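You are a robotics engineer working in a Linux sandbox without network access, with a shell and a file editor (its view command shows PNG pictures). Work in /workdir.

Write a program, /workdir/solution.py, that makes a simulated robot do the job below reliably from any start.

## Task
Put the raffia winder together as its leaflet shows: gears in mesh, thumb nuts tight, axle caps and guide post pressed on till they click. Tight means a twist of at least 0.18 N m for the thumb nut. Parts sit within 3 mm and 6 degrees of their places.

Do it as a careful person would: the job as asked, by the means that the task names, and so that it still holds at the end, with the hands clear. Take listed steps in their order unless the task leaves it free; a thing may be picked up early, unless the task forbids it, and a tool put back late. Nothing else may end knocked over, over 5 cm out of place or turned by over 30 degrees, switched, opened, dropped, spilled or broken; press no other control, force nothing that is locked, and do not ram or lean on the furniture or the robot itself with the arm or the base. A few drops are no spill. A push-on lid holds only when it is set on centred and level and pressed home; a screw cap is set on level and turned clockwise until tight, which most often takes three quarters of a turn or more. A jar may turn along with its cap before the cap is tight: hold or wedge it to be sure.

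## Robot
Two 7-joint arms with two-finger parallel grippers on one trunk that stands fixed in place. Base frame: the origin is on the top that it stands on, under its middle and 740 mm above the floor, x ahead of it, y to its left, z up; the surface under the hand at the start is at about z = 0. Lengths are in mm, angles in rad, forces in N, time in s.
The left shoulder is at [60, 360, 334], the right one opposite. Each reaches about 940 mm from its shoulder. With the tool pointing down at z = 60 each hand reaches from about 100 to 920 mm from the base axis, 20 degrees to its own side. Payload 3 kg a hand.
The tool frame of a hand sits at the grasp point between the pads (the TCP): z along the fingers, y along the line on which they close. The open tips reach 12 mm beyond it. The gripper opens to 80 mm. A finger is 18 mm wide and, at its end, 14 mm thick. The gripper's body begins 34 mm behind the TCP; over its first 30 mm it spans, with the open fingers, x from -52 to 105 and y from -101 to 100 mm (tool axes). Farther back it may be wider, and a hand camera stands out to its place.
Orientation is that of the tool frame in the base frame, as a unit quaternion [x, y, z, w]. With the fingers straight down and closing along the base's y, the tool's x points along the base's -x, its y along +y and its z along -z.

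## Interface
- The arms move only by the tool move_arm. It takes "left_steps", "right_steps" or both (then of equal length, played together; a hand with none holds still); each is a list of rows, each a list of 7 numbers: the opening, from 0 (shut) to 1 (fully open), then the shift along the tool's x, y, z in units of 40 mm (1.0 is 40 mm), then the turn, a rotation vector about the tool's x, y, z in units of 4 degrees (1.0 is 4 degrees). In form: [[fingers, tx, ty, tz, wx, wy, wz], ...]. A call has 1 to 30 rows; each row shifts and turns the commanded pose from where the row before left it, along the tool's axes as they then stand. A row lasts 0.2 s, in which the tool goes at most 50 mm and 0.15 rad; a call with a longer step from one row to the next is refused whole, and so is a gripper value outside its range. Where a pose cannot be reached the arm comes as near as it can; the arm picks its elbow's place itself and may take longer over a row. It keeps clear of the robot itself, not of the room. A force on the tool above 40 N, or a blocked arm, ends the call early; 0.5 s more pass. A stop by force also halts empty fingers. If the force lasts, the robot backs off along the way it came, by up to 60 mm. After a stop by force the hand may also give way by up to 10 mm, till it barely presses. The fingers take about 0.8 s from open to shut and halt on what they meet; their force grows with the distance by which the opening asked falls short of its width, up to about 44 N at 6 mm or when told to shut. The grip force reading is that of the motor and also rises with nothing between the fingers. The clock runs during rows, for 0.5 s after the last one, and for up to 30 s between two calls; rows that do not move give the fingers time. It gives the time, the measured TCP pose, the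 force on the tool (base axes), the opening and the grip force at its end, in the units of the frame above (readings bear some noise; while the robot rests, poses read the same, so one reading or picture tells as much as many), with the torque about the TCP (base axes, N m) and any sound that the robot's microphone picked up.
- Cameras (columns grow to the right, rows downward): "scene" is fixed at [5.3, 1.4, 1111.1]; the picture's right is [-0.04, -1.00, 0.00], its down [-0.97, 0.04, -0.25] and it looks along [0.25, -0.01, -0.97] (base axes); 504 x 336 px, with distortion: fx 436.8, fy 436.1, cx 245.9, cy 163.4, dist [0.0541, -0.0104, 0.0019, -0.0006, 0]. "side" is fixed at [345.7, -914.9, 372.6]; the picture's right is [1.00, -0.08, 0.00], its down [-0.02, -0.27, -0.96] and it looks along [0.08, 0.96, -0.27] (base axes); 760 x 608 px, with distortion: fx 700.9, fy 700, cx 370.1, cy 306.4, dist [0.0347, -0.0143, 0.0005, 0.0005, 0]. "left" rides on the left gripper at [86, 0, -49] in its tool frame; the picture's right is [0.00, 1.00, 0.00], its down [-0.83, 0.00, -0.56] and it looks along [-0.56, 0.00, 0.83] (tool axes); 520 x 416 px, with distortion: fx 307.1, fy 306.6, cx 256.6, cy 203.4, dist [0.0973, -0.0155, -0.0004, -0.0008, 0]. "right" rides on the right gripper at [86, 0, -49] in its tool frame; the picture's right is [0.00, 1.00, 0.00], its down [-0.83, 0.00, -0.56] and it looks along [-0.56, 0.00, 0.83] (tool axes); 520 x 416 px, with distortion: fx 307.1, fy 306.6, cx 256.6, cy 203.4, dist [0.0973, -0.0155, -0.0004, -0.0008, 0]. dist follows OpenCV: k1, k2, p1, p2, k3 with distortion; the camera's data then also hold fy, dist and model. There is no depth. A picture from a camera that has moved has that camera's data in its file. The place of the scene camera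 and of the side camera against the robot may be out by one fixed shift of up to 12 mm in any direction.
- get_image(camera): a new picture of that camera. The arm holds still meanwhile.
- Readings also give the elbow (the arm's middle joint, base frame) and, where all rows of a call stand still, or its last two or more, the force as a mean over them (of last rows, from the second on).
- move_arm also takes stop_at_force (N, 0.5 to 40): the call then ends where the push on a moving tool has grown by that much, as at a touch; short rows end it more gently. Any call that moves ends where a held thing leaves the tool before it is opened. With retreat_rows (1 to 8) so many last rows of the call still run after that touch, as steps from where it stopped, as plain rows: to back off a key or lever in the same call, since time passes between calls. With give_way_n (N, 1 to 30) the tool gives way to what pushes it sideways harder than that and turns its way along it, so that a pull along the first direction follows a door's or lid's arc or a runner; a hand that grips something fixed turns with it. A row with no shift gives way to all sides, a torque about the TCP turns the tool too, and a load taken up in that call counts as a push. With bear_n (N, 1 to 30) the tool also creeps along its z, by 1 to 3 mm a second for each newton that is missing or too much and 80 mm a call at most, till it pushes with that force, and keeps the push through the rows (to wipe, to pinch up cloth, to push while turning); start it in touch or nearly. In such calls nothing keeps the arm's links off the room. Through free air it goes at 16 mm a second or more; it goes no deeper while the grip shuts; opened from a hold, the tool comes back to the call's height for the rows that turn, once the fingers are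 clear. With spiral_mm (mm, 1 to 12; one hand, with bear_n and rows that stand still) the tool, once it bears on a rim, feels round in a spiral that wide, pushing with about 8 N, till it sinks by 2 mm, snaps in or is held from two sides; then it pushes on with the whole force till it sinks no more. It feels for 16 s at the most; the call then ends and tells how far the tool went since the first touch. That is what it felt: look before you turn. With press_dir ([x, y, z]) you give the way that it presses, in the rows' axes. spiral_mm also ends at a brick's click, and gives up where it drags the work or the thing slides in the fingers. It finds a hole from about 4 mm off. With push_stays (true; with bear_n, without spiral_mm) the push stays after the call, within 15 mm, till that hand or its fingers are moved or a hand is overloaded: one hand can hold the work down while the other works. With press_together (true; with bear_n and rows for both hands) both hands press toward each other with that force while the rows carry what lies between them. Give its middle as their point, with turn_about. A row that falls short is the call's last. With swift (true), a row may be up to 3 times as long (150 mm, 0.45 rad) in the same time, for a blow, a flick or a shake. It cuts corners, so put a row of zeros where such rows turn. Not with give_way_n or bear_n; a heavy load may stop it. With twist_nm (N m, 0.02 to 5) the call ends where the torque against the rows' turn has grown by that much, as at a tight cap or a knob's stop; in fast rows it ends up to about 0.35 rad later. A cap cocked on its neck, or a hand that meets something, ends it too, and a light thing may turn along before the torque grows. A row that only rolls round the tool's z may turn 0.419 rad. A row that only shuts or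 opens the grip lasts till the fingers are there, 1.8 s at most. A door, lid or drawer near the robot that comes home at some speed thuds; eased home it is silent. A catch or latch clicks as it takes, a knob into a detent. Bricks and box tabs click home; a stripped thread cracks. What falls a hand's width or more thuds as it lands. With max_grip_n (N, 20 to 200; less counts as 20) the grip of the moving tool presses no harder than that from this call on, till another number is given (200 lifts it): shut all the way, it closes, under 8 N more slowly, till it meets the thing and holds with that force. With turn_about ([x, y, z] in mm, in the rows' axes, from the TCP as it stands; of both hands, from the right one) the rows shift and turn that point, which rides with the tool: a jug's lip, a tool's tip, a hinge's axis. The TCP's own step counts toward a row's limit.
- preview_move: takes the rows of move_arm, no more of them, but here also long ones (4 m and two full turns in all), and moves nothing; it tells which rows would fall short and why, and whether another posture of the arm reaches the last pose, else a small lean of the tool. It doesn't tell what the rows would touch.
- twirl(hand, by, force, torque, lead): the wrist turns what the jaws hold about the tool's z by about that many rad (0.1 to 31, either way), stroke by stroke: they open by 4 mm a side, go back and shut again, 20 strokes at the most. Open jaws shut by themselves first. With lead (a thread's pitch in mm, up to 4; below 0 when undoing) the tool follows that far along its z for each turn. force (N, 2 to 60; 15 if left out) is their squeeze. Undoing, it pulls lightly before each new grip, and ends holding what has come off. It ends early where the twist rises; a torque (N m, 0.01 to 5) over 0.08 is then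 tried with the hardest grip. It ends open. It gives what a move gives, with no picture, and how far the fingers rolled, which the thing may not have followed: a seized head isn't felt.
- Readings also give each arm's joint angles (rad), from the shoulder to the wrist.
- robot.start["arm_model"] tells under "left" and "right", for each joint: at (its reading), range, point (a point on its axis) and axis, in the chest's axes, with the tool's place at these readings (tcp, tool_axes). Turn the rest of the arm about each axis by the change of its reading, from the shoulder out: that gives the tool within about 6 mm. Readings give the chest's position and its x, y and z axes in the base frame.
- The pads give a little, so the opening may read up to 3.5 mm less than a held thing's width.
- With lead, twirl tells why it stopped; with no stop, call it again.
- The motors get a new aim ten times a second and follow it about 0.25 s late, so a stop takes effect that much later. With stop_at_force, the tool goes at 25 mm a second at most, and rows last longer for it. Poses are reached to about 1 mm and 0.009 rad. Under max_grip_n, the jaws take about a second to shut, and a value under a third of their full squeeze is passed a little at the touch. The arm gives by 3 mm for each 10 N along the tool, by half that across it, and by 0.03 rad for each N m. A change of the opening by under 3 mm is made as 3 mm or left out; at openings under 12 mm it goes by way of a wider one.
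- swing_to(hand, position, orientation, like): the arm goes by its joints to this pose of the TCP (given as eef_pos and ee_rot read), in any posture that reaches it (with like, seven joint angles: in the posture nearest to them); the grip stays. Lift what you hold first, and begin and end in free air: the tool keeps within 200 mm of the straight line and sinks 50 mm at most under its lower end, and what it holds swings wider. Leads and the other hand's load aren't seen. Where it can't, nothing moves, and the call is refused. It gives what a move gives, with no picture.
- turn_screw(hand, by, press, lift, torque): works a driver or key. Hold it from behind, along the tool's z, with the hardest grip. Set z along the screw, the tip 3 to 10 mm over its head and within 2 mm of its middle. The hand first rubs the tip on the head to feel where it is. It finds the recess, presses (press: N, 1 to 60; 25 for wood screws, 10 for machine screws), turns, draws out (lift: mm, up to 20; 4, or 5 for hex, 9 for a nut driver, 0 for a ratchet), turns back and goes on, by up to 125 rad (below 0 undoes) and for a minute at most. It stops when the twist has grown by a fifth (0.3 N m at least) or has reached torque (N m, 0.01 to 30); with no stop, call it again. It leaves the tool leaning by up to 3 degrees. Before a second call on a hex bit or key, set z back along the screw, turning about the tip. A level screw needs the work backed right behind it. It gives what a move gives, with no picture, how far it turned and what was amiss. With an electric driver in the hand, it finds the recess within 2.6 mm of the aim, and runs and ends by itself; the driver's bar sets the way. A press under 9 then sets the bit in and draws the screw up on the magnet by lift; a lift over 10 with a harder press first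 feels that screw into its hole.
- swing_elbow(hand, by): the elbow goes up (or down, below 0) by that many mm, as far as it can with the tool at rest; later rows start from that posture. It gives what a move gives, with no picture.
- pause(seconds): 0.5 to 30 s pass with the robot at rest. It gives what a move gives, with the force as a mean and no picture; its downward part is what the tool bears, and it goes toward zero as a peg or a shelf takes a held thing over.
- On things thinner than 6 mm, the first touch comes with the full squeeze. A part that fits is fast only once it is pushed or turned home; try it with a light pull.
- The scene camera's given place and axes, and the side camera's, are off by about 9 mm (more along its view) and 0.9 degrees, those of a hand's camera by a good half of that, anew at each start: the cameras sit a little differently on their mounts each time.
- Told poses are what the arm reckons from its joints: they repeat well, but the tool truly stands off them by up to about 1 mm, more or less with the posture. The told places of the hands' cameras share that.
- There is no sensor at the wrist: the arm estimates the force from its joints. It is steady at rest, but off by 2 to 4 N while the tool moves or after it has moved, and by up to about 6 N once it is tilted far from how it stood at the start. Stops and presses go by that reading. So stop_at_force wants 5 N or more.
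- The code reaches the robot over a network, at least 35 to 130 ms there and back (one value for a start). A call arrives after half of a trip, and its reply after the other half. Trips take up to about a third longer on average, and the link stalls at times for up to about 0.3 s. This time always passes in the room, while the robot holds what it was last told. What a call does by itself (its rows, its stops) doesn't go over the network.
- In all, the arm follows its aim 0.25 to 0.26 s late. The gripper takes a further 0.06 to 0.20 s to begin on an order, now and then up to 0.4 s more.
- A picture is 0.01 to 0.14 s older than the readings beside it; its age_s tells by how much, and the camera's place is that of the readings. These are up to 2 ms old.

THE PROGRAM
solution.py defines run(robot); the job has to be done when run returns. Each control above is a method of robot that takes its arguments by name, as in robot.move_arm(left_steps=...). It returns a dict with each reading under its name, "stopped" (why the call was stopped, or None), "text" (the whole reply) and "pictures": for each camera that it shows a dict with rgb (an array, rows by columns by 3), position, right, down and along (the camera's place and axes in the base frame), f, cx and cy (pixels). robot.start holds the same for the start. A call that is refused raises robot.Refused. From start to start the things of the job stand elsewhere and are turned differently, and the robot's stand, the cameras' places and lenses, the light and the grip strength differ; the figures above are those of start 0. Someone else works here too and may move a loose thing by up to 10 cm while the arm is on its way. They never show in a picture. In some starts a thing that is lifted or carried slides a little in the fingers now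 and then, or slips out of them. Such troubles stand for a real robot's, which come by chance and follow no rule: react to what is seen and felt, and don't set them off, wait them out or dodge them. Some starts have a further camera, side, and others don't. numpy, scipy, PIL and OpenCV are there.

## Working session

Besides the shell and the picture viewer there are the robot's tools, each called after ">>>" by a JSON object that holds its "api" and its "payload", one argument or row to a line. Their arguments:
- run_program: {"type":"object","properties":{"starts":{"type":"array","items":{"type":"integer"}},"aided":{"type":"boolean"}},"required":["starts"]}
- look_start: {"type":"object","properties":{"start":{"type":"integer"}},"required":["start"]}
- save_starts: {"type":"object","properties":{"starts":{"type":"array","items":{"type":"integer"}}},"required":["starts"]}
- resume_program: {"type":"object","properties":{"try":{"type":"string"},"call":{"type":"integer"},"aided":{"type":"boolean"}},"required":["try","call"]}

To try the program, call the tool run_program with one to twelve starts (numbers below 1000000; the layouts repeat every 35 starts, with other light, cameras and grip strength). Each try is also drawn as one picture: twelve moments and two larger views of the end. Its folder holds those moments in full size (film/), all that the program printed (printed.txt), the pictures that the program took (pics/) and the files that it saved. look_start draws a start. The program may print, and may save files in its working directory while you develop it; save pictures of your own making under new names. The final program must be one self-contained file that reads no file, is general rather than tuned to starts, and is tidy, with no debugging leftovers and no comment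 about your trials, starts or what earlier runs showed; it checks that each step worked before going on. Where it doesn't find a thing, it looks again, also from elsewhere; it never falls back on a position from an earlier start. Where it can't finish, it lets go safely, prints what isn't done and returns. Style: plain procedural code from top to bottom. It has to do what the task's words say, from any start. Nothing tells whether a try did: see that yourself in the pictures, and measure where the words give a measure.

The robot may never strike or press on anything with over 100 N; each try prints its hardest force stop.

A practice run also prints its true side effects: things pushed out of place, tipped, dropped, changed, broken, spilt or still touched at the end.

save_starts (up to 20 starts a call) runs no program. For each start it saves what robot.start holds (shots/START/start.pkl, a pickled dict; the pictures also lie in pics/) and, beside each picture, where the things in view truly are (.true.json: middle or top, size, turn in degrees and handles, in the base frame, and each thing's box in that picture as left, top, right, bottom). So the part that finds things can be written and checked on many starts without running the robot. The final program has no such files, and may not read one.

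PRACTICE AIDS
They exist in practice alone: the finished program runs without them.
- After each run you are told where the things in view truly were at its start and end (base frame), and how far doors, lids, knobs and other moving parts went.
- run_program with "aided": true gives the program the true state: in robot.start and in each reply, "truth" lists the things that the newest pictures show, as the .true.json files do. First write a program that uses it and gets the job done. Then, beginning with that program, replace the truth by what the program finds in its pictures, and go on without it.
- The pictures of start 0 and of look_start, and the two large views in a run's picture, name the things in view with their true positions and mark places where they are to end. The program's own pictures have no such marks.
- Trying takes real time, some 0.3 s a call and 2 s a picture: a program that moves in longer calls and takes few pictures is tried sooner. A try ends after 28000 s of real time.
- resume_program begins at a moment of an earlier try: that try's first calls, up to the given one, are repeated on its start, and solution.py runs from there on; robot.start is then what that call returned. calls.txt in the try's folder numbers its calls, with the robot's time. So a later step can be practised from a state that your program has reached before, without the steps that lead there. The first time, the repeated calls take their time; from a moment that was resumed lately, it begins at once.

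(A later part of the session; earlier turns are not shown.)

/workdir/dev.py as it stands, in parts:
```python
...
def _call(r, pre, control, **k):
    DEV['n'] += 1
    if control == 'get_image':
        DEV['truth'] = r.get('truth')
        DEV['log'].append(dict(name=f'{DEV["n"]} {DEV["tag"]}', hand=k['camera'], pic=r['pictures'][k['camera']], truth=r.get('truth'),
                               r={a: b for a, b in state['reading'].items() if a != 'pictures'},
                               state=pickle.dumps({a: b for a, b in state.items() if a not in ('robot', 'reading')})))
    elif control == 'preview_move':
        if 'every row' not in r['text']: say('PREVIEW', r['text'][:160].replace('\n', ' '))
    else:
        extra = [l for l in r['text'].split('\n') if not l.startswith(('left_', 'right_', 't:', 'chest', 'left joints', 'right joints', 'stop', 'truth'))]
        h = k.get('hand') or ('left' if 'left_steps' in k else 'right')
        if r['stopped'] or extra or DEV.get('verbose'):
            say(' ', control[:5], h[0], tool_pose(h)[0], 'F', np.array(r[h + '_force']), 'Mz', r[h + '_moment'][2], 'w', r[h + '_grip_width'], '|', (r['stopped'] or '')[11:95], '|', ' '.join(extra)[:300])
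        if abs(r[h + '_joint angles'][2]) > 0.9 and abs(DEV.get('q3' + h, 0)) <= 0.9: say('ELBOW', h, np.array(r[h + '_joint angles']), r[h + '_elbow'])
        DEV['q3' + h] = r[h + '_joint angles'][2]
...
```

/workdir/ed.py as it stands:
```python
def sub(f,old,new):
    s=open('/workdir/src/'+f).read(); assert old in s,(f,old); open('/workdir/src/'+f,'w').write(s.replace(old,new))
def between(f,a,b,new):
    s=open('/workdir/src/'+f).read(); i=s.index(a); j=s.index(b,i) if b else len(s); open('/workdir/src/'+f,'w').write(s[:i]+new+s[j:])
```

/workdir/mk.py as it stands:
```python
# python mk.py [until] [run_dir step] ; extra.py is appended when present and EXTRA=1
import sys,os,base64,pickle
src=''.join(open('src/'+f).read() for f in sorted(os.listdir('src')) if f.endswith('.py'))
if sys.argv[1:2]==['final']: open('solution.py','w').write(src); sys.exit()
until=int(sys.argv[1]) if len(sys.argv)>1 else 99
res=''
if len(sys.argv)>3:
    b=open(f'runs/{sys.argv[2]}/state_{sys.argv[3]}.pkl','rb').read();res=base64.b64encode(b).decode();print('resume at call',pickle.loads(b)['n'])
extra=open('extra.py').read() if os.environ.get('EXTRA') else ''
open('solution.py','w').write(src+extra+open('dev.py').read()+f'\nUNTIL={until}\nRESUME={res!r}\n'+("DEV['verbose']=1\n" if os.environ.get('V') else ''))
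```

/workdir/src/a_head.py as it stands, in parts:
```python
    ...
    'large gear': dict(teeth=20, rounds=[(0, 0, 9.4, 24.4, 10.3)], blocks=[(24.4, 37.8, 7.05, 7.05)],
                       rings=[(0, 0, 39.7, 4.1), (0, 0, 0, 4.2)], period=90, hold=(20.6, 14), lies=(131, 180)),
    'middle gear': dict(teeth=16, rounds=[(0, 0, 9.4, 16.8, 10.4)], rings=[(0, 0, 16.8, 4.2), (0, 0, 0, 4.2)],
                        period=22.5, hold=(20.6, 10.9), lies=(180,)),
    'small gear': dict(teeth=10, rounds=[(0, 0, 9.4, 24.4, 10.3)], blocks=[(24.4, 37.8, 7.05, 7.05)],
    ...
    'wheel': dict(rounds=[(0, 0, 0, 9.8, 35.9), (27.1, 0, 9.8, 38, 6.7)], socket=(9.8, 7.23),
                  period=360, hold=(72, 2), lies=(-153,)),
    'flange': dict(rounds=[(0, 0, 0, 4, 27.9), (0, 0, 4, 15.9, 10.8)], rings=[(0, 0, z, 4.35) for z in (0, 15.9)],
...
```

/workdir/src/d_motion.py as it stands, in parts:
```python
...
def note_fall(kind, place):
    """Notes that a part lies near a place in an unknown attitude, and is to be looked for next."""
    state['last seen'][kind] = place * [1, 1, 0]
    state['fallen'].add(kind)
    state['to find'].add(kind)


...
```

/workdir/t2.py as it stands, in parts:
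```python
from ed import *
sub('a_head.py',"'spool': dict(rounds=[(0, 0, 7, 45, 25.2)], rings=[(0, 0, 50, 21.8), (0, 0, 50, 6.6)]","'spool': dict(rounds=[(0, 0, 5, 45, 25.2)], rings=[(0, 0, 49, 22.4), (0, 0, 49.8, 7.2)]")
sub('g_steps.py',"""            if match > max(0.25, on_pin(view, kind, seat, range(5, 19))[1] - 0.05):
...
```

```bash
cd /workdir; sed -n '/===== 1 /,/===== 10/p' runs/045_start145/dev.txt | grep -v "swing\|ELBOW" | cut -c1-200 | head -90
```

```text
[70] ===== 1 bush t 129.2
[72]   move_ l [253.5  25.8  74.7] F [0.7 1.1 1.2] Mz 0.21 w 30.9 |  | head pan, tilt: [-0.084, 1.121]
[74]   move_ l [253.   32.4  15.7] F [1.6 0.8 1.1] Mz 0.04 w 30.9 |  | head pan, tilt: [-0.084, 1.121]
[75]   move_ l [252.9  32.3  15.7] F [1.2 0.9 0.6] Mz 0.08 w 16.8 |  | head pan, tilt: [-0.084, 1.121]
[76]   move_ l [252.1  25.8  75.4] F [-0.2  1.  -0.9] Mz -0.13 w 16.8 |  | head pan, tilt: [-0.084, 1.121]
[76] pick bush [252.6  33.2   0. ] l380 y-30 t12 ro0 score 0.83 True w 16.8 err [ 0.6  0.2 -0.3] tilt 0
[78]   move_ l [384.5 -77.2  73.9] F [2.1 0.7 0.5] Mz 0.06 w 16.8 |  | head pan, tilt: [-0.084, 1.121]
[79] grip 0.56 moved [ 0.2 -0.  -0. ] [-0.  -0.1  0. ] err [ 0.7 -0.5 -0. ] tilt 0
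[79] over l544 y-7 t12 ro-0 seat [385.6 -75.7  18.2] shift [0.6 1.1 0.2]
[80]   move_ l [386.4 -76.5  74.8] F [1.2 0.  0.9] Mz 0.11 w 16.8 |  | head pan, tilt: [-0.084, 1.121]
[81]   move_ l [386.3 -76.4  64.6] F [2.4 1.  2.3] Mz 0.32 w 16.8 |  | head pan, tilt: [-0.084, 1.121]
[82]   move_ l [385.8 -77.3  53.2] F [2.  0.8 2.5] Mz 0.14 w 7.8 | row 7 (left hand): the force on the tool changed by as much as was asked; the comman | head pan, tilt: [-0.084, 1.121]
[83]   move_ l [385.8 -77.3  53.2] F [2.5 0.6 2.2] Mz 0.12 w 26.9 |  | head pan, tilt: [-0.084, 1.121]
[84]   move_ l [386.3 -76.8  98.9] F [ 1.4  1.6 -0.7] Mz 0.03 w 26.9 |  | head pan, tilt: [-0.084, 1.121]
[85] on pin [0.7 0.3 1.2] yaw -0.1 match 0.68 err [0.3 0.6 0.9] tilt 0
[85] on pin [0.2 0.5 5.6] yaw -0.1 match 0.47 err [-0.2  0.8  5.3] tilt 0
[85] caught True
[86]   move_ l [385.7 -76.8 143.4] F [ 1.   0.1 -1.5] Mz 0.02 w 26.9 |  | head pan, tilt: [-0.084, 1.121]
[87] on pin [0.7 0.2 1.5] yaw -0.1 match 0.66 err [0.3 0.5 1.1] tilt 0
[87] on pin [0.1 1.  4.9] yaw -0.1 match 0.67 err [-0.3  1.4  4.5] tilt 0
[87] confirm True seat yaw -0.1
[87] ===== 2 bush t 154.0
[89]   move_ l [251.2  98.9  75. ] F [0.8 1.1 0.7] Mz -0.1 w 30.8 |  | head pan, tilt: [-0.084, 1.121]
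[91]   move_ l [251.3 100.6  14.2] F [1.3 2.2 2.7] Mz 0.26 w 30.8 |  | head pan, tilt: [-0.084, 1.121]
[92]   move_ l [251.3 100.7  14.2] F [1.4 2.2 2.8] Mz 0.25 w 18.0 |  | head pan, tilt: [-0.084, 1.121]
[93]   move_ l [251.  100.4  73.8] F [ 1.   1.2 -1. ] Mz -0.03 w 18.0 |  | head pan, tilt: [-0.084, 1.121]
[93] pick bush [250.9 100.5  -0.2] l323 y54 t0 ro0 score 0.82 True w 18.0 err [-0.1  0.5 -0.5] tilt 0
[95]   move_ l [ 385.7 -129.8  110. ] F [0.  0.9 2. ] Mz -0.07 w 18.0 |  | head pan, tilt: [-0.084, 1.121]
[96] grip 0.77 moved [-0.6  0.1 -0. ] [ 0.  0. -0.] err [ 1.3 -0.3 -0.6] tilt 0
[96] over l588 y-3 t-0 ro-1 seat [ 385.4 -129.8   18.1] shift [0.6 1.  0.1]
[97]   move_ l [ 385.5 -129.7  111.4] F [-0.1  0.8  1.5] Mz -0.09 w 18.0 |  | head pan, tilt: [-0.084, 1.121]
[98]   move_ l [ 384.6 -128.7  101.7] F [0.5 0.1 2.5] Mz 0.1 w 18.0 |  | head pan, tilt: [-0.084, 1.121]
[99]   move_ l [ 385.6 -130.4  101.3] F [0.4 1.5 1.1] Mz 0.11 w 18.0 |  | head pan, tilt: [-0.084, 1.121]
[100]   move_ l [ 385.6 -129.1  101.2] F [0.5 0.8 0.7] Mz 0.11 w 18.0 |  | head pan, tilt: [-0.084, 1.121]
[101]   move_ l [ 385.3 -130.    54.2] F [0.2 1.1 1.7] Mz 0.06 w 18.0 |  | head pan, tilt: [-0.084, 1.121]
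[101] lowered True 39.9 off [ 0.1 -0.5]
[102]   move_ l [ 385.3 -130.1   54.3] F [0.2 1.2 1.2] Mz 0.04 w 27.0 |  | head pan, tilt: [-0.084, 1.121]
[103]   move_ l [ 385.6 -129.5  113.5] F [ 1.6  0.  -1.4] Mz 0.03 w 27.0 |  | head pan, tilt: [-0.084, 1.121]
[104] on pin [ 0.4 -0.2 -0.4] yaw -60.1 match 0.73 err [ 0.8  0.1 -0.6] tilt 0
[104] on pin [ 0.4 -0.5  8.1] yaw -60.1 match 0.44 err [ 0.9 -0.3  7.9] tilt 0
[104] confirm True seat yaw -60.1
[104] ===== 3 small gear t 181.9
[106]   move_ l [287.7 -99.6  86.6] F [1.9 0.8 0.4] Mz 0.11 w 33.0 |  | head pan, tilt: [-0.084, 1.121]
[108]   move_ l [288.1 -99.   27. ] F [0.9 1.4 3.1] Mz 0.15 w 33.0 |  | head pan, tilt: [-0.084, 1.121]
[109]   move_ l [288.1 -99.   26.9] F [0.6 1.4 2.9] Mz 0.17 w 19.6 |  | head pan, tilt: [-0.084, 1.121]
[110]   move_ l [287.4 -98.7  86.3] F [ 0.6  1.1 -0.6] Mz 0.01 w 19.6 |  | head pan, tilt: [-0.084, 1.121]
[110] pick small gear [287.6 -98.9   0.3] l514 y64 t0 ro0 score 0.78 True w 19.6 err [-0.4  1.1  0.2] tilt 0 yawerr 0.1
[112]   move_ l [385.  -37.2 179. ] F [1.4 0.5 1.7] Mz -0.01 w 18.9 |  | head pan, tilt: [-0.084, 1.121]
[113] grip 0.56 moved [-0.2 -0.1 -0.1] [0.  0.  7.5] err [-0.1 -1.1  0.2] tilt 1 yawerr 0.5
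[113] over l513 y-71 t0 ro1 seat [385.8 -37.3  28.1] shift [0.7 0.5 0.1]
[114]   move_ l [385.8 -37.5 178.5] F [1.  0.7 0.3] Mz -0.05 w 18.9 |  | head pan, tilt: [-0.084, 1.121]
[115]   move_ l [385.4 -37.6 168.4] F [0.6 1.  1.6] Mz 0.1 w 18.9 |  | head pan, tilt: [-0.084, 1.121]
[116]   move_ l [384.8 -37.4 110.2] F [-2.5  2.6  2.2] Mz -0.07 w 18.9 |  | head pan, tilt: [-0.084, 1.121]
[116] lowered True 83.7 off [-1.   0.2]
[117]   move_ l [384.8 -37.4 110.1] F [1.3 1.  1.1] Mz -0.06 w 28.7 |  | head pan, tilt: [-0.084, 1.121]
[118]   move_ l [385.4 -37.5 167.8] F [0.5 0.4 0.1] Mz -0.13 w 28.7 |  | head pan, tilt: [-0.084, 1.121]
[119] on pin [-0.1  0.3  0.9] yaw 64.6 match 0.41 err [ 0.7 -0.   0.8] tilt 0 yawerr 0.6
[119] on pin [-0.   0.1  5.3] yaw 55.7 match 0.25 err [ 0.7 -0.2  5.2] tilt 0 yawerr -8.3
[119] confirm True seat yaw -90.1
[119] ===== 4 middle gear t 208.9
[121]   move_ l [290.5 688.  329.8] F [ 1.2 -0.2  0. ] Mz -0.06 w 28.7 |  | head pan, tilt: [-0.084, 1.121]
[123]   move_ r [ 525.3 -461.6   82.8] F [-0.7 -1.4  1.3] Mz 0.01 w 32.6 |  | head pan, tilt: [-0.084, 1.121]
[125]   move_ r [ 525.6 -461.9   23.8] F [ 1.  -1.5  0.4] Mz 0.16 w 32.6 |  | head pan, tilt: [-0.084, 1.121]
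[126]   move_ r [ 525.6 -461.9   23.8] F [ 1.1 -1.5  0.5] Mz 0.15 w 18.9 |  | head pan, tilt: [-0.084, 1.121]
[127]   move_ r [ 524.3 -462.2   83.1] F [ 1.  -1.   0.4] Mz -0.06 w 18.9 |  | head pan, tilt: [-0.084, 1.121]
[127] pick middle gear [ 525.  -461.8   -0.1] r476 y-18 t0 ro0 score 0.87 True w 18.9 err [-1.  -0.8 -0.7] tilt 0 yawerr -0.2
[129]   move_ r [386.4 -77.2  82.3] F [ 0.3 -0.9  0.7] Mz 0.1 w 18.9 |  | head pan, tilt: [-0.084, 1.121]
[130] grip 0.55 moved [-0.4  0.  -0.2] [ 0.  -0.   0.1] err [ 0.1 -0.6  0.2] tilt 0 yawerr -0.6
[130] over r432 y-100 t-0 ro-0 seat [385.  -76.6  28.3] shift [0.  0.2 0.3]
[131]   move_ r [385.4 -76.   82.3] F [-0.2 -1.1  0.3] Mz 0.15 w 18.9 |  | head pan, tilt: [-0.084, 1.121]
[132]   move_ r [385.4 -77.1  73.1] F [ 0.8 -1.3  0.3] Mz 0.0 w 18.9 |  | head pan, tilt: [-0.084, 1.121]
[133]   move_ r [385.6 -77.4  51.6] F [ 0.6 -0.6  4.8] Mz 0.08 w 18.7 |  | head pan, tilt: [-0.084, 1.121]
[133] lowered True 27.9 off [ 0.4 -0.5]
[134]   move_ r [385.5 -77.5  51.5] F [1.7 0.1 0.8] Mz 0.14 w 28.7 |  | head pan, tilt: [-0.084, 1.121]
[135]   move_ r [385.  -77.3  95.5] F [ 1.3 -0.2 -0.8] Mz 0.0 w 28.7 |  | head pan, tilt: [-0.084, 1.121]
[136] on pin [ 0.  -0.3 -0. ] yaw -19.7 match 0.7 err [ 0.1 -0.8 -0.3] tilt 0 yawerr 0.0
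[136] on pin [-0.   0.2 10.2] yaw -19.0 match 0.12 err [ 0.  -0.4 10. ] tilt 0 yawerr 0.7
[136] confirm True seat yaw -18.2
[136] ===== 5 large gear t 240.4
[138]   move_ r [ 343.5 -316.2   87.6] F [-0.2 -0.9  1.7] Mz 0.06 w 32.6 |  | head pan, tilt: [-0.084, 1.121]
[140]   move_ r [ 336.7 -316.7   28.3] F [-0.1 -0.3 -0.2] Mz 0.1 w 32.6 |  | head pan, tilt: [-0.084, 1.121]
[141]   move_ r [ 336.6 -316.7   28.3] F [ 0.  -0.2 -0.3] Mz 0.09 w 18.7 |  | head pan, tilt: [-0.084, 1.121]
[142]   move_ r [ 342.2 -317.    87.6] F [ 0.9 -0.5 -1.1] Mz -0.17 w 18.7 |  | head pan, tilt: [-0.084, 1.121]
[142] pick large gear [ 335.6 -316.6    0. ] r280 y-9 t12 ro0 score 0.84 True w 18.7 err [-0.4 -0.6 -0.1] tilt 0 yawerr -0.4
[144]   move_ r [ 384.7 -129.1  124.8] F [1.1 0.  0.3] Mz 0.12 w 18.5 |  | head pan, tilt: [-0.084, 1.121]
[145] grip 0.16 moved [0. 0. 0.] [0. 0. 0.] err [0.7 0.2 3.4] tilt 1 yawerr -2.7
[145] over r398 y42 t12 ro-0 seat [ 385.3 -130.7   28.2] shift [0.5 0.1 0.2]
[146]   move_ r [ 385.7 -130.4  125.6] F [ 1.  -1.4 -1.7] Mz 0.08 w 18.5 |  | head pan, tilt: [-0.084, 1.121]
[147]   move_ r [ 385.7 -129.3  115. ] F [-0.9 -1.5 -0.9] Mz 0.23 w 18.5 |  | head pan, tilt: [-0.084, 1.121]
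[148]   move_ r [ 385.6 -129.4  115. ] F [ 0.4 -0.2 -0.4] Mz 0.14 w 18.5 |  | head pan, tilt: [-0.084, 1.121]
```

```bash
cd /workdir; export OMP_NUM_THREADS=1 OPENBLAS_NUM_THREADS=1 PYTHONPATH=.:$PYTHONPATH; sed -i "s/'stop', 'truth'))\]/'stop', 'truth', 'head pan'))]/" dev.py; grep -c "head pan" dev.py; python - <<'E'
from ed import *
sub('a_head.py',"hold=(20.6, 14), lies=(131, 180))","hold=(20.6, 14), lies=(90, 131, 180))")
sub('a_head.py',"hold=(20.6, 10.9), lies=(180,))","hold=(20.6, 10.9), lies=(90, 180))")
sub('a_head.py',"lies=(-153,))","lies=(90, -153))")
import pickle,numpy as np
s=pickle.load(open('runs/045_start163/state_4.pkl','rb'))
s['loose']=[p for p in s['loose'] if p['kind']!='middle gear']
for p in s['loose']:
    if p['kind']=='core': p['pose']=(np.array([221,60,0.]),p['pose'][1])
s['last seen']['middle gear']=np.array([350,506,0.]);s['fallen'].add('middle gear');s['to find'].add('middle gear')
s['opening']['left']=61;s['parked']={'left':False,'right':False};s['n']=228
pickle.dump(s,open('runs/045_start163/state_99.pkl','wb'))
E
sed -n 224,231p runs/045_start163/calls.txt | cut -c1-150; awk 'length>120{print FILENAME": "FNR}' src/*.py; python mk.py 5 045_start163 99; sed -n '/^def outline/,/^$/p;/^def stripes/,/^$/p' src/a_head.py
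```

```text
1
224 527.8 s move_arm
225 529.7 s swing_elbow
226 532.1 s move_arm
227 533.1 s move_arm
228 534.4 s move_arm
229 534.5 s preview_move
230 537.3 s move_arm
231 538.4 s move_arm
resume at call 228
def stripes(kind, eye):
    """Points on the round sides that face the eye. The shading there runs along the axis."""
    _, _, bottom, top, radius = solids(kind)[0]
    angles = np.arctan2(eye[1], eye[0]) + np.linspace(-0.9, 0.9, 9)
    feet = radius * np.stack([np.cos(angles), np.sin(angles), 0 * angles], 1)
    return join([line(foot + (bottom + 1.5) * UP, foot + (top - 1.5) * UP, 3) for foot in feet])

def outline(kind, eye, lying=False):
    """Points and directions of the edges that a thing shows to the eye, in its own frame."""
    if kind == 'leaflet':
        rows = [line(s * LEAFLET_SLOPE + [0, -200, 3], s * LEAFLET_SLOPE + [0, 200, 3], 30) for s in (0, 98, 186, 303)]
        columns = [line([0, y, 3], 270 * LEAFLET_SLOPE + [0, y, 3], 20) for y in (-207.5, -40, 119, 207.5)]
        return join(rows + columns)
    shape = SHAPES[kind]
    pieces = [ring(*mark, 16) for mark in shape.get('rings', []) + shape.get('sideways', []) * lying]
    for x, y, bottom, top, radius in shape.get('rounds', []):
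        if kind != 'base':
            pieces += [ring(x, y, bottom, radius), ring(x, y, top, radius)]
        toward = eye[:2] - [x, y]
        spread = np.arccos(min(radius / max(np.linalg.norm(toward), 1e-9), 1))
        for angle in np.arctan2(toward[1], toward[0]) + np.array([-spread, spread]):
            foot = [x + radius * np.cos(angle), y + radius * np.sin(angle)]
            pieces.append(line([*foot, bottom], [*foot, top], int(min(1 + (top - bottom) / 3, 10))))
    for bottom, top, half_x, half_y in shape.get('blocks', []):
        pieces += rectangle(top, half_x, half_y)
    if 'socket' in shape:
        pieces += rectangle(*shape['socket'], shape['socket'][1])
    if 'teeth' in shape:
        for z, facing in ((9.4, eye[2] > 9.4), (0, eye[2] < 0)):
            points, directions = tooth_outline(shape['teeth'], z)
            shown = facing | ((np.cross(directions, UP) * unit((eye - points) * [1, 1, 0])).sum(1) > 0.6)
            pieces.append((points[shown], directions[shown]))
    points, directions = join(pieces)
    end_on = np.abs((directions * unit(eye - points))[:, :2].sum(1)) > 0.85
    shown = ~behind_shape(kind, points, eye) & ~end_on
    return points[shown], directions[shown]
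```

>>> {"api": "resume_program", "payload": {
  "try": "045_start163",
  "call": 228,
  "aided": true
}}

```text
start 163: the program ran to its end; ended at 615 s after 37 calls; force stops 0; side effects: none; picture: runs/046_start163/film.png
truly, at the start (base frame, mm): brass bush middle [449.0, 109.0, 5.0], turned -95.0 degrees; brass bush middle [407.0, -80.0, 5.0], turned 43.0 degrees; brass bush middle [420.0, -234.0, 5.0], turned 15.0 degrees; large gear middle [474.0, -333.0, 20.0], turned 164.0 degrees; small gear middle [272.0, -257.0, 20.0], turned 155.0 degrees; middle gear middle [123.0, -229.0, 9.0], turned 12.0 degrees; pillar middle [344.0, 249.0, 14.0], turned -3.0 degrees; pillar middle [398.0, 256.0, 14.0], turned -180.0 degrees; gear guard middle [450.0, -35.0, 15.0], turned -90.0 degrees; hand wheel middle [169.0, -440.0, 20.0], turned 92.0 degrees; reel middle [167.0, -8.0, 27.0], turned 101.0 degrees; card core middle [236.0, -32.0, 24.0], turned -82.0 degrees; top flange middle [179.0, 141.0, 9.0], turned 174.0 degrees; small raffia spool middle [218.0, 368.0, 25.0], turned 138.0 degrees; thumb nut middle [216.0, -233.0, 7.0], turned 67.0 degrees; thumb nut middle [391.0, -131.0, 7.0], turned 176.0 degrees
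truly, at the end (base frame, mm): brass bush middle [335.0, -130.0, 23.0], turned -110.0 degrees; brass bush middle [335.0, -37.0, 23.0], turned 89.0 degrees; brass bush middle [335.0, -76.0, 23.0], turned 96.0 degrees; large gear middle [474.0, -333.0, 20.0], turned 164.0 degrees; small gear middle [335.0, -37.0, 48.0], turned -82.0 degrees; middle gear middle [335.0, -76.0, 37.0], turned -5.0 degrees; pillar middle [398.0, 256.0, 14.0], turned -180.0 degrees; gear guard middle [460.0, 299.0, 3.0], turned -15.0 degrees; hand wheel middle [169.0, -440.0, 20.0], turned 92.0 degrees; reel middle [167.0, -8.0, 27.0], turned 101.0 degrees; card core middle [221.0, 60.0, 24.0], turned -130.0 degrees; top flange middle [179.0, 141.0, 9.0], turned 174.0 degrees; small raffia spool middle [218.0, 368.0, 25.0], turned 138.0 degrees; thumb nut middle [216.0, -233.0, 7.0], turned 67.0 degrees; thumb nut middle [391.0, -131.0, 7.0], turned 176.0 degrees; axle cap middle [483.0, -260.0, 10.0], turned 90.0 degrees
```

```bash
cd /workdir; cat runs/046_start163/dev.txt | cut -c1-200
```

```text
[228] ===== 4 middle gear t 534.4
[228] search ['middle gear'] []
[234] found [([346.0, 507.0, 27.0], 90, 0.7, 'err [-0.   0.2 -0.2] tilt 90 yawerr -11.1')]
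[240] pick middle gear [346.4 507.5  26.7] l317 y3 t0 ro0 score 0.7 True LEAN 90 w 52.2 err [ 0.1  0.4 -0.3] tilt 90 yawerr 10.7
[245] set down True [405.  502.9  65.5] l373 y8 t55 ro1
[245] search ['middle gear'] []
[249] found [([398.0, 504.0, -0.0], 0, 0.93, 'err [-0.   0.3 -0.8] tilt 0 yawerr -0.3')]
[255] pick middle gear [398.  504.5  -0.2] l367 y-8 t0 ro0 score 0.93 True w 18.6 err [-0.   0.5 -0.8] tilt 0 yawerr -0.3
[258] grip 0.55 moved [ 0.2 -0.  -0.5] [-0.   0.   0.2] err [-0.9  0.  -0.7] tilt 0 yawerr -0.0
[258] over l515 y-61 t0 ro-0 seat [334.6 -76.2  28. ] shift [-0.9 -0.2  0. ]
[262] lowered True 28.0 off [0.4 0.2]
[265] on pin [-0.3  0.1 -0. ] yaw -128.6 match 0.65 err [-0.7 -0.1 -0.6] tilt 0 yawerr 0.1
[265] on pin [-0.   0.5  8.2] yaw -109.6 match 0.17 err [-0.5  0.4  7.6] tilt 0 yawerr -3.4
[265] confirm True seat yaw -128.6
[265] ===== 5 large gear t 614.5
[265] end t 614.5 cpu 31
```

```bash
cd /workdir; cat extra_lay.py; echo ------; cat extra_drop.py; echo -----; cat extra.py
```

```text
# DEV: lays small parts on their sides and takes pictures of them
def lay(kind, n):
    global END_TILTS
    keep = END_TILTS
    parts = [p for p in loose(kind) if standing(p)]
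    options = [(c, h, t, p) for p in parts for c, h, t in grip_options(p, (-28, 45, 53)) if abs(to_polar(h, t)[4]) > 20]
    for c, hand, tool, part in sorted(options, key=lambda o: o[0])[:3]:
        END_TILTS = (62,) if to_polar(hand, tool)[4] < 0 else (-28,)
        if pick_up(part, hand, tool):
            load = state['load'][hand]; load['standing'] = False
            jobs = best_spots(part, hand, load, part['pose'][0], lambda left: 0)[1]
            set_down(hand, jobs)
            END_TILTS = keep
            return state['last seen'][kind].copy()
    END_TILTS = keep
_survey = survey
def survey():
    _survey()
    for n, kind in enumerate(LAY):
        DEV['tag'] = 'lay'
        place = lay(kind, n)
        say('LAID', kind, place)
        if place is None: continue
        if PICTURES:
            state['fixed'].append(dict(kind='core', pose=upright(place - 25 * UP)))
            DEV['tag'] = f'lying {kind} {place[0]:.0f} {place[1]:.0f}'
            for d, y in ((300, 0), (200, 50), (200, -50), (260, -80), (160, 10)):
                view_of(place, d, y)
        else:
            search_for([state['to find'].pop()])
    if PICTURES: raise KeyboardInterrupt
LAY = ['nut', 'cap', 'pillar', 'bush', 'nut', 'cap']; PICTURES = False
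------

# DEV: lets parts go in mid-carry
DROPS = {'bush': 3, 'pillar': 2, 'nut': 2, 'cap': 2}
_travel = travel
def travel(hand, goal, opening=None):
    load = state['load'][hand]
    key = load and (load['kind'], len(state['fitted']))
    if load and DROPS.get(load['kind']) and load['standing'] and key not in DEV.setdefault('dropped', []):
        DEV['dropped'].append(key)
        DROPS[load['kind']] -= 1
        rng = np.random.default_rng(int(abs(state['kit']['left'][0][0]) * 1000) + len(state['fitted']))
        cloud = cloud_of(all_things())
        poses = next(routes(hand, tool_pose(hand), goal, grip_width(hand), cloud, load), None)
        if poses:
            k = int(rng.uniform(0, 0.8) * len(poses))
            if k: move(hand, poses[:k])
            here = tool_pose(hand); polar = to_polar(hand, here); tilt = 0
            for tilt in (rng.uniform(45, 70), 45, -35, 30):
                pose = from_polar(hand, [*polar[:4], tilt, 0])
                if strain(hand, pose) < 5 and gaps(hand, pose, 60, cloud, 10, load).min() > 10:
                    move(hand, [pose]); break
            say('DROP', load['kind'], tool_pose(hand)[0], 'kit', local(state['kit'][hand], tool_pose(hand)[0]), round(tilt))
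            set_opening(hand, min(load['width'] + 14, 80)); set_opening(hand, 0)
    return _travel(hand, goal, opening)
-----

# DEV: lets the guard and the post go in mid-carry
STEPS = STEPS[6:9] + STEPS[-2:]
DROPS = {'post': 1}
_travel = travel
def travel(hand, goal, opening=None):
    load = state['load'][hand]
    if load and DROPS.get(load['kind']) and load['standing']:
        DROPS[load['kind']] -= 1
        rng = np.random.default_rng(int(abs(state['kit']['left'][0][0]) * 1000) + len(state['fitted']))
        cloud = cloud_of(all_things())
        poses = next(routes(hand, tool_pose(hand), goal, grip_width(hand), cloud, load), None)
        if poses:
            k = int(rng.uniform(0, 0.85) * len(poses))
            if k: move(hand, poses[:k])
            here = tool_pose(hand); polar = to_polar(hand, here); tilt = 0
            for tilt in rng.uniform(8, 20, 4) * rng.choice([-1, 1], 4):
                pose = from_polar(hand, [*polar[:4], polar[4] + tilt * (load['kind'] == 'post'), tilt * (load['kind'] == 'guard')])
                if strain(hand, pose) < 5 and gaps(hand, pose, 60, cloud, 10, load).min() > 6:
                    move(hand, [pose]); break
            say('DROP', load['kind'], tool_pose(hand)[0], 'kit', local(state['kit'][hand], tool_pose(hand)[0]), round(tilt))
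            set_opening(hand, min(load['width'] + 14, 80)); set_opening(hand, 0)
    return _travel(hand, goal, opening)
_job_of = job_of
def job_of(kind, place):
    K = state['kit']['right']
    if kind == 'post':
        for k, y, z in (('nut', 52, 52), ('nut', -158, 52), ('wheel', -95, 54), ('reel', -2, 54), ('core', -2, 59), ('flange', -2, 107), ('cap', -2, 126)):
            state['fixed'].append(dict(kind=k, pose=compose(K, upright([0, y, z], -90 * (k == 'wheel')))))
    return _job_of(kind, place)
```

```bash
cd /workdir; export OMP_NUM_THREADS=1 OPENBLAS_NUM_THREADS=1 PYTHONPATH=.:$PYTHONPATH; cp extra.py extra_post3.py; sed -e "s/^DROPS = .*/DROPS = dict.fromkeys(('small gear', 'middle gear', 'large gear', 'wheel', 'reel', 'core', 'flange', 'spool'), 1)/" -e "s/for tilt in (rng.uniform(45, 70), 45, -35, 30):/for tilt in polar[4] + rng.uniform(-25, 35, 4) * rng.integers(2):/" -e "s/rng.uniform(0, 0.8)/rng.uniform(0.1, 0.95)/" extra_drop.py > extra.py; cp extra.py extra_drop2.py; grep -n "DROPS =\|for tilt" extra.py; EXTRA=1 python mk.py; python -c "import ast;ast.parse(open('solution.py').read())"; cp -r src /workdir/bak_047
```

```text
3:DROPS = dict.fromkeys(('small gear', 'middle gear', 'large gear', 'wheel', 'reel', 'core', 'flange', 'spool'), 1)
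18:            for tilt in polar[4] + rng.uniform(-25, 35, 4) * rng.integers(2):
```

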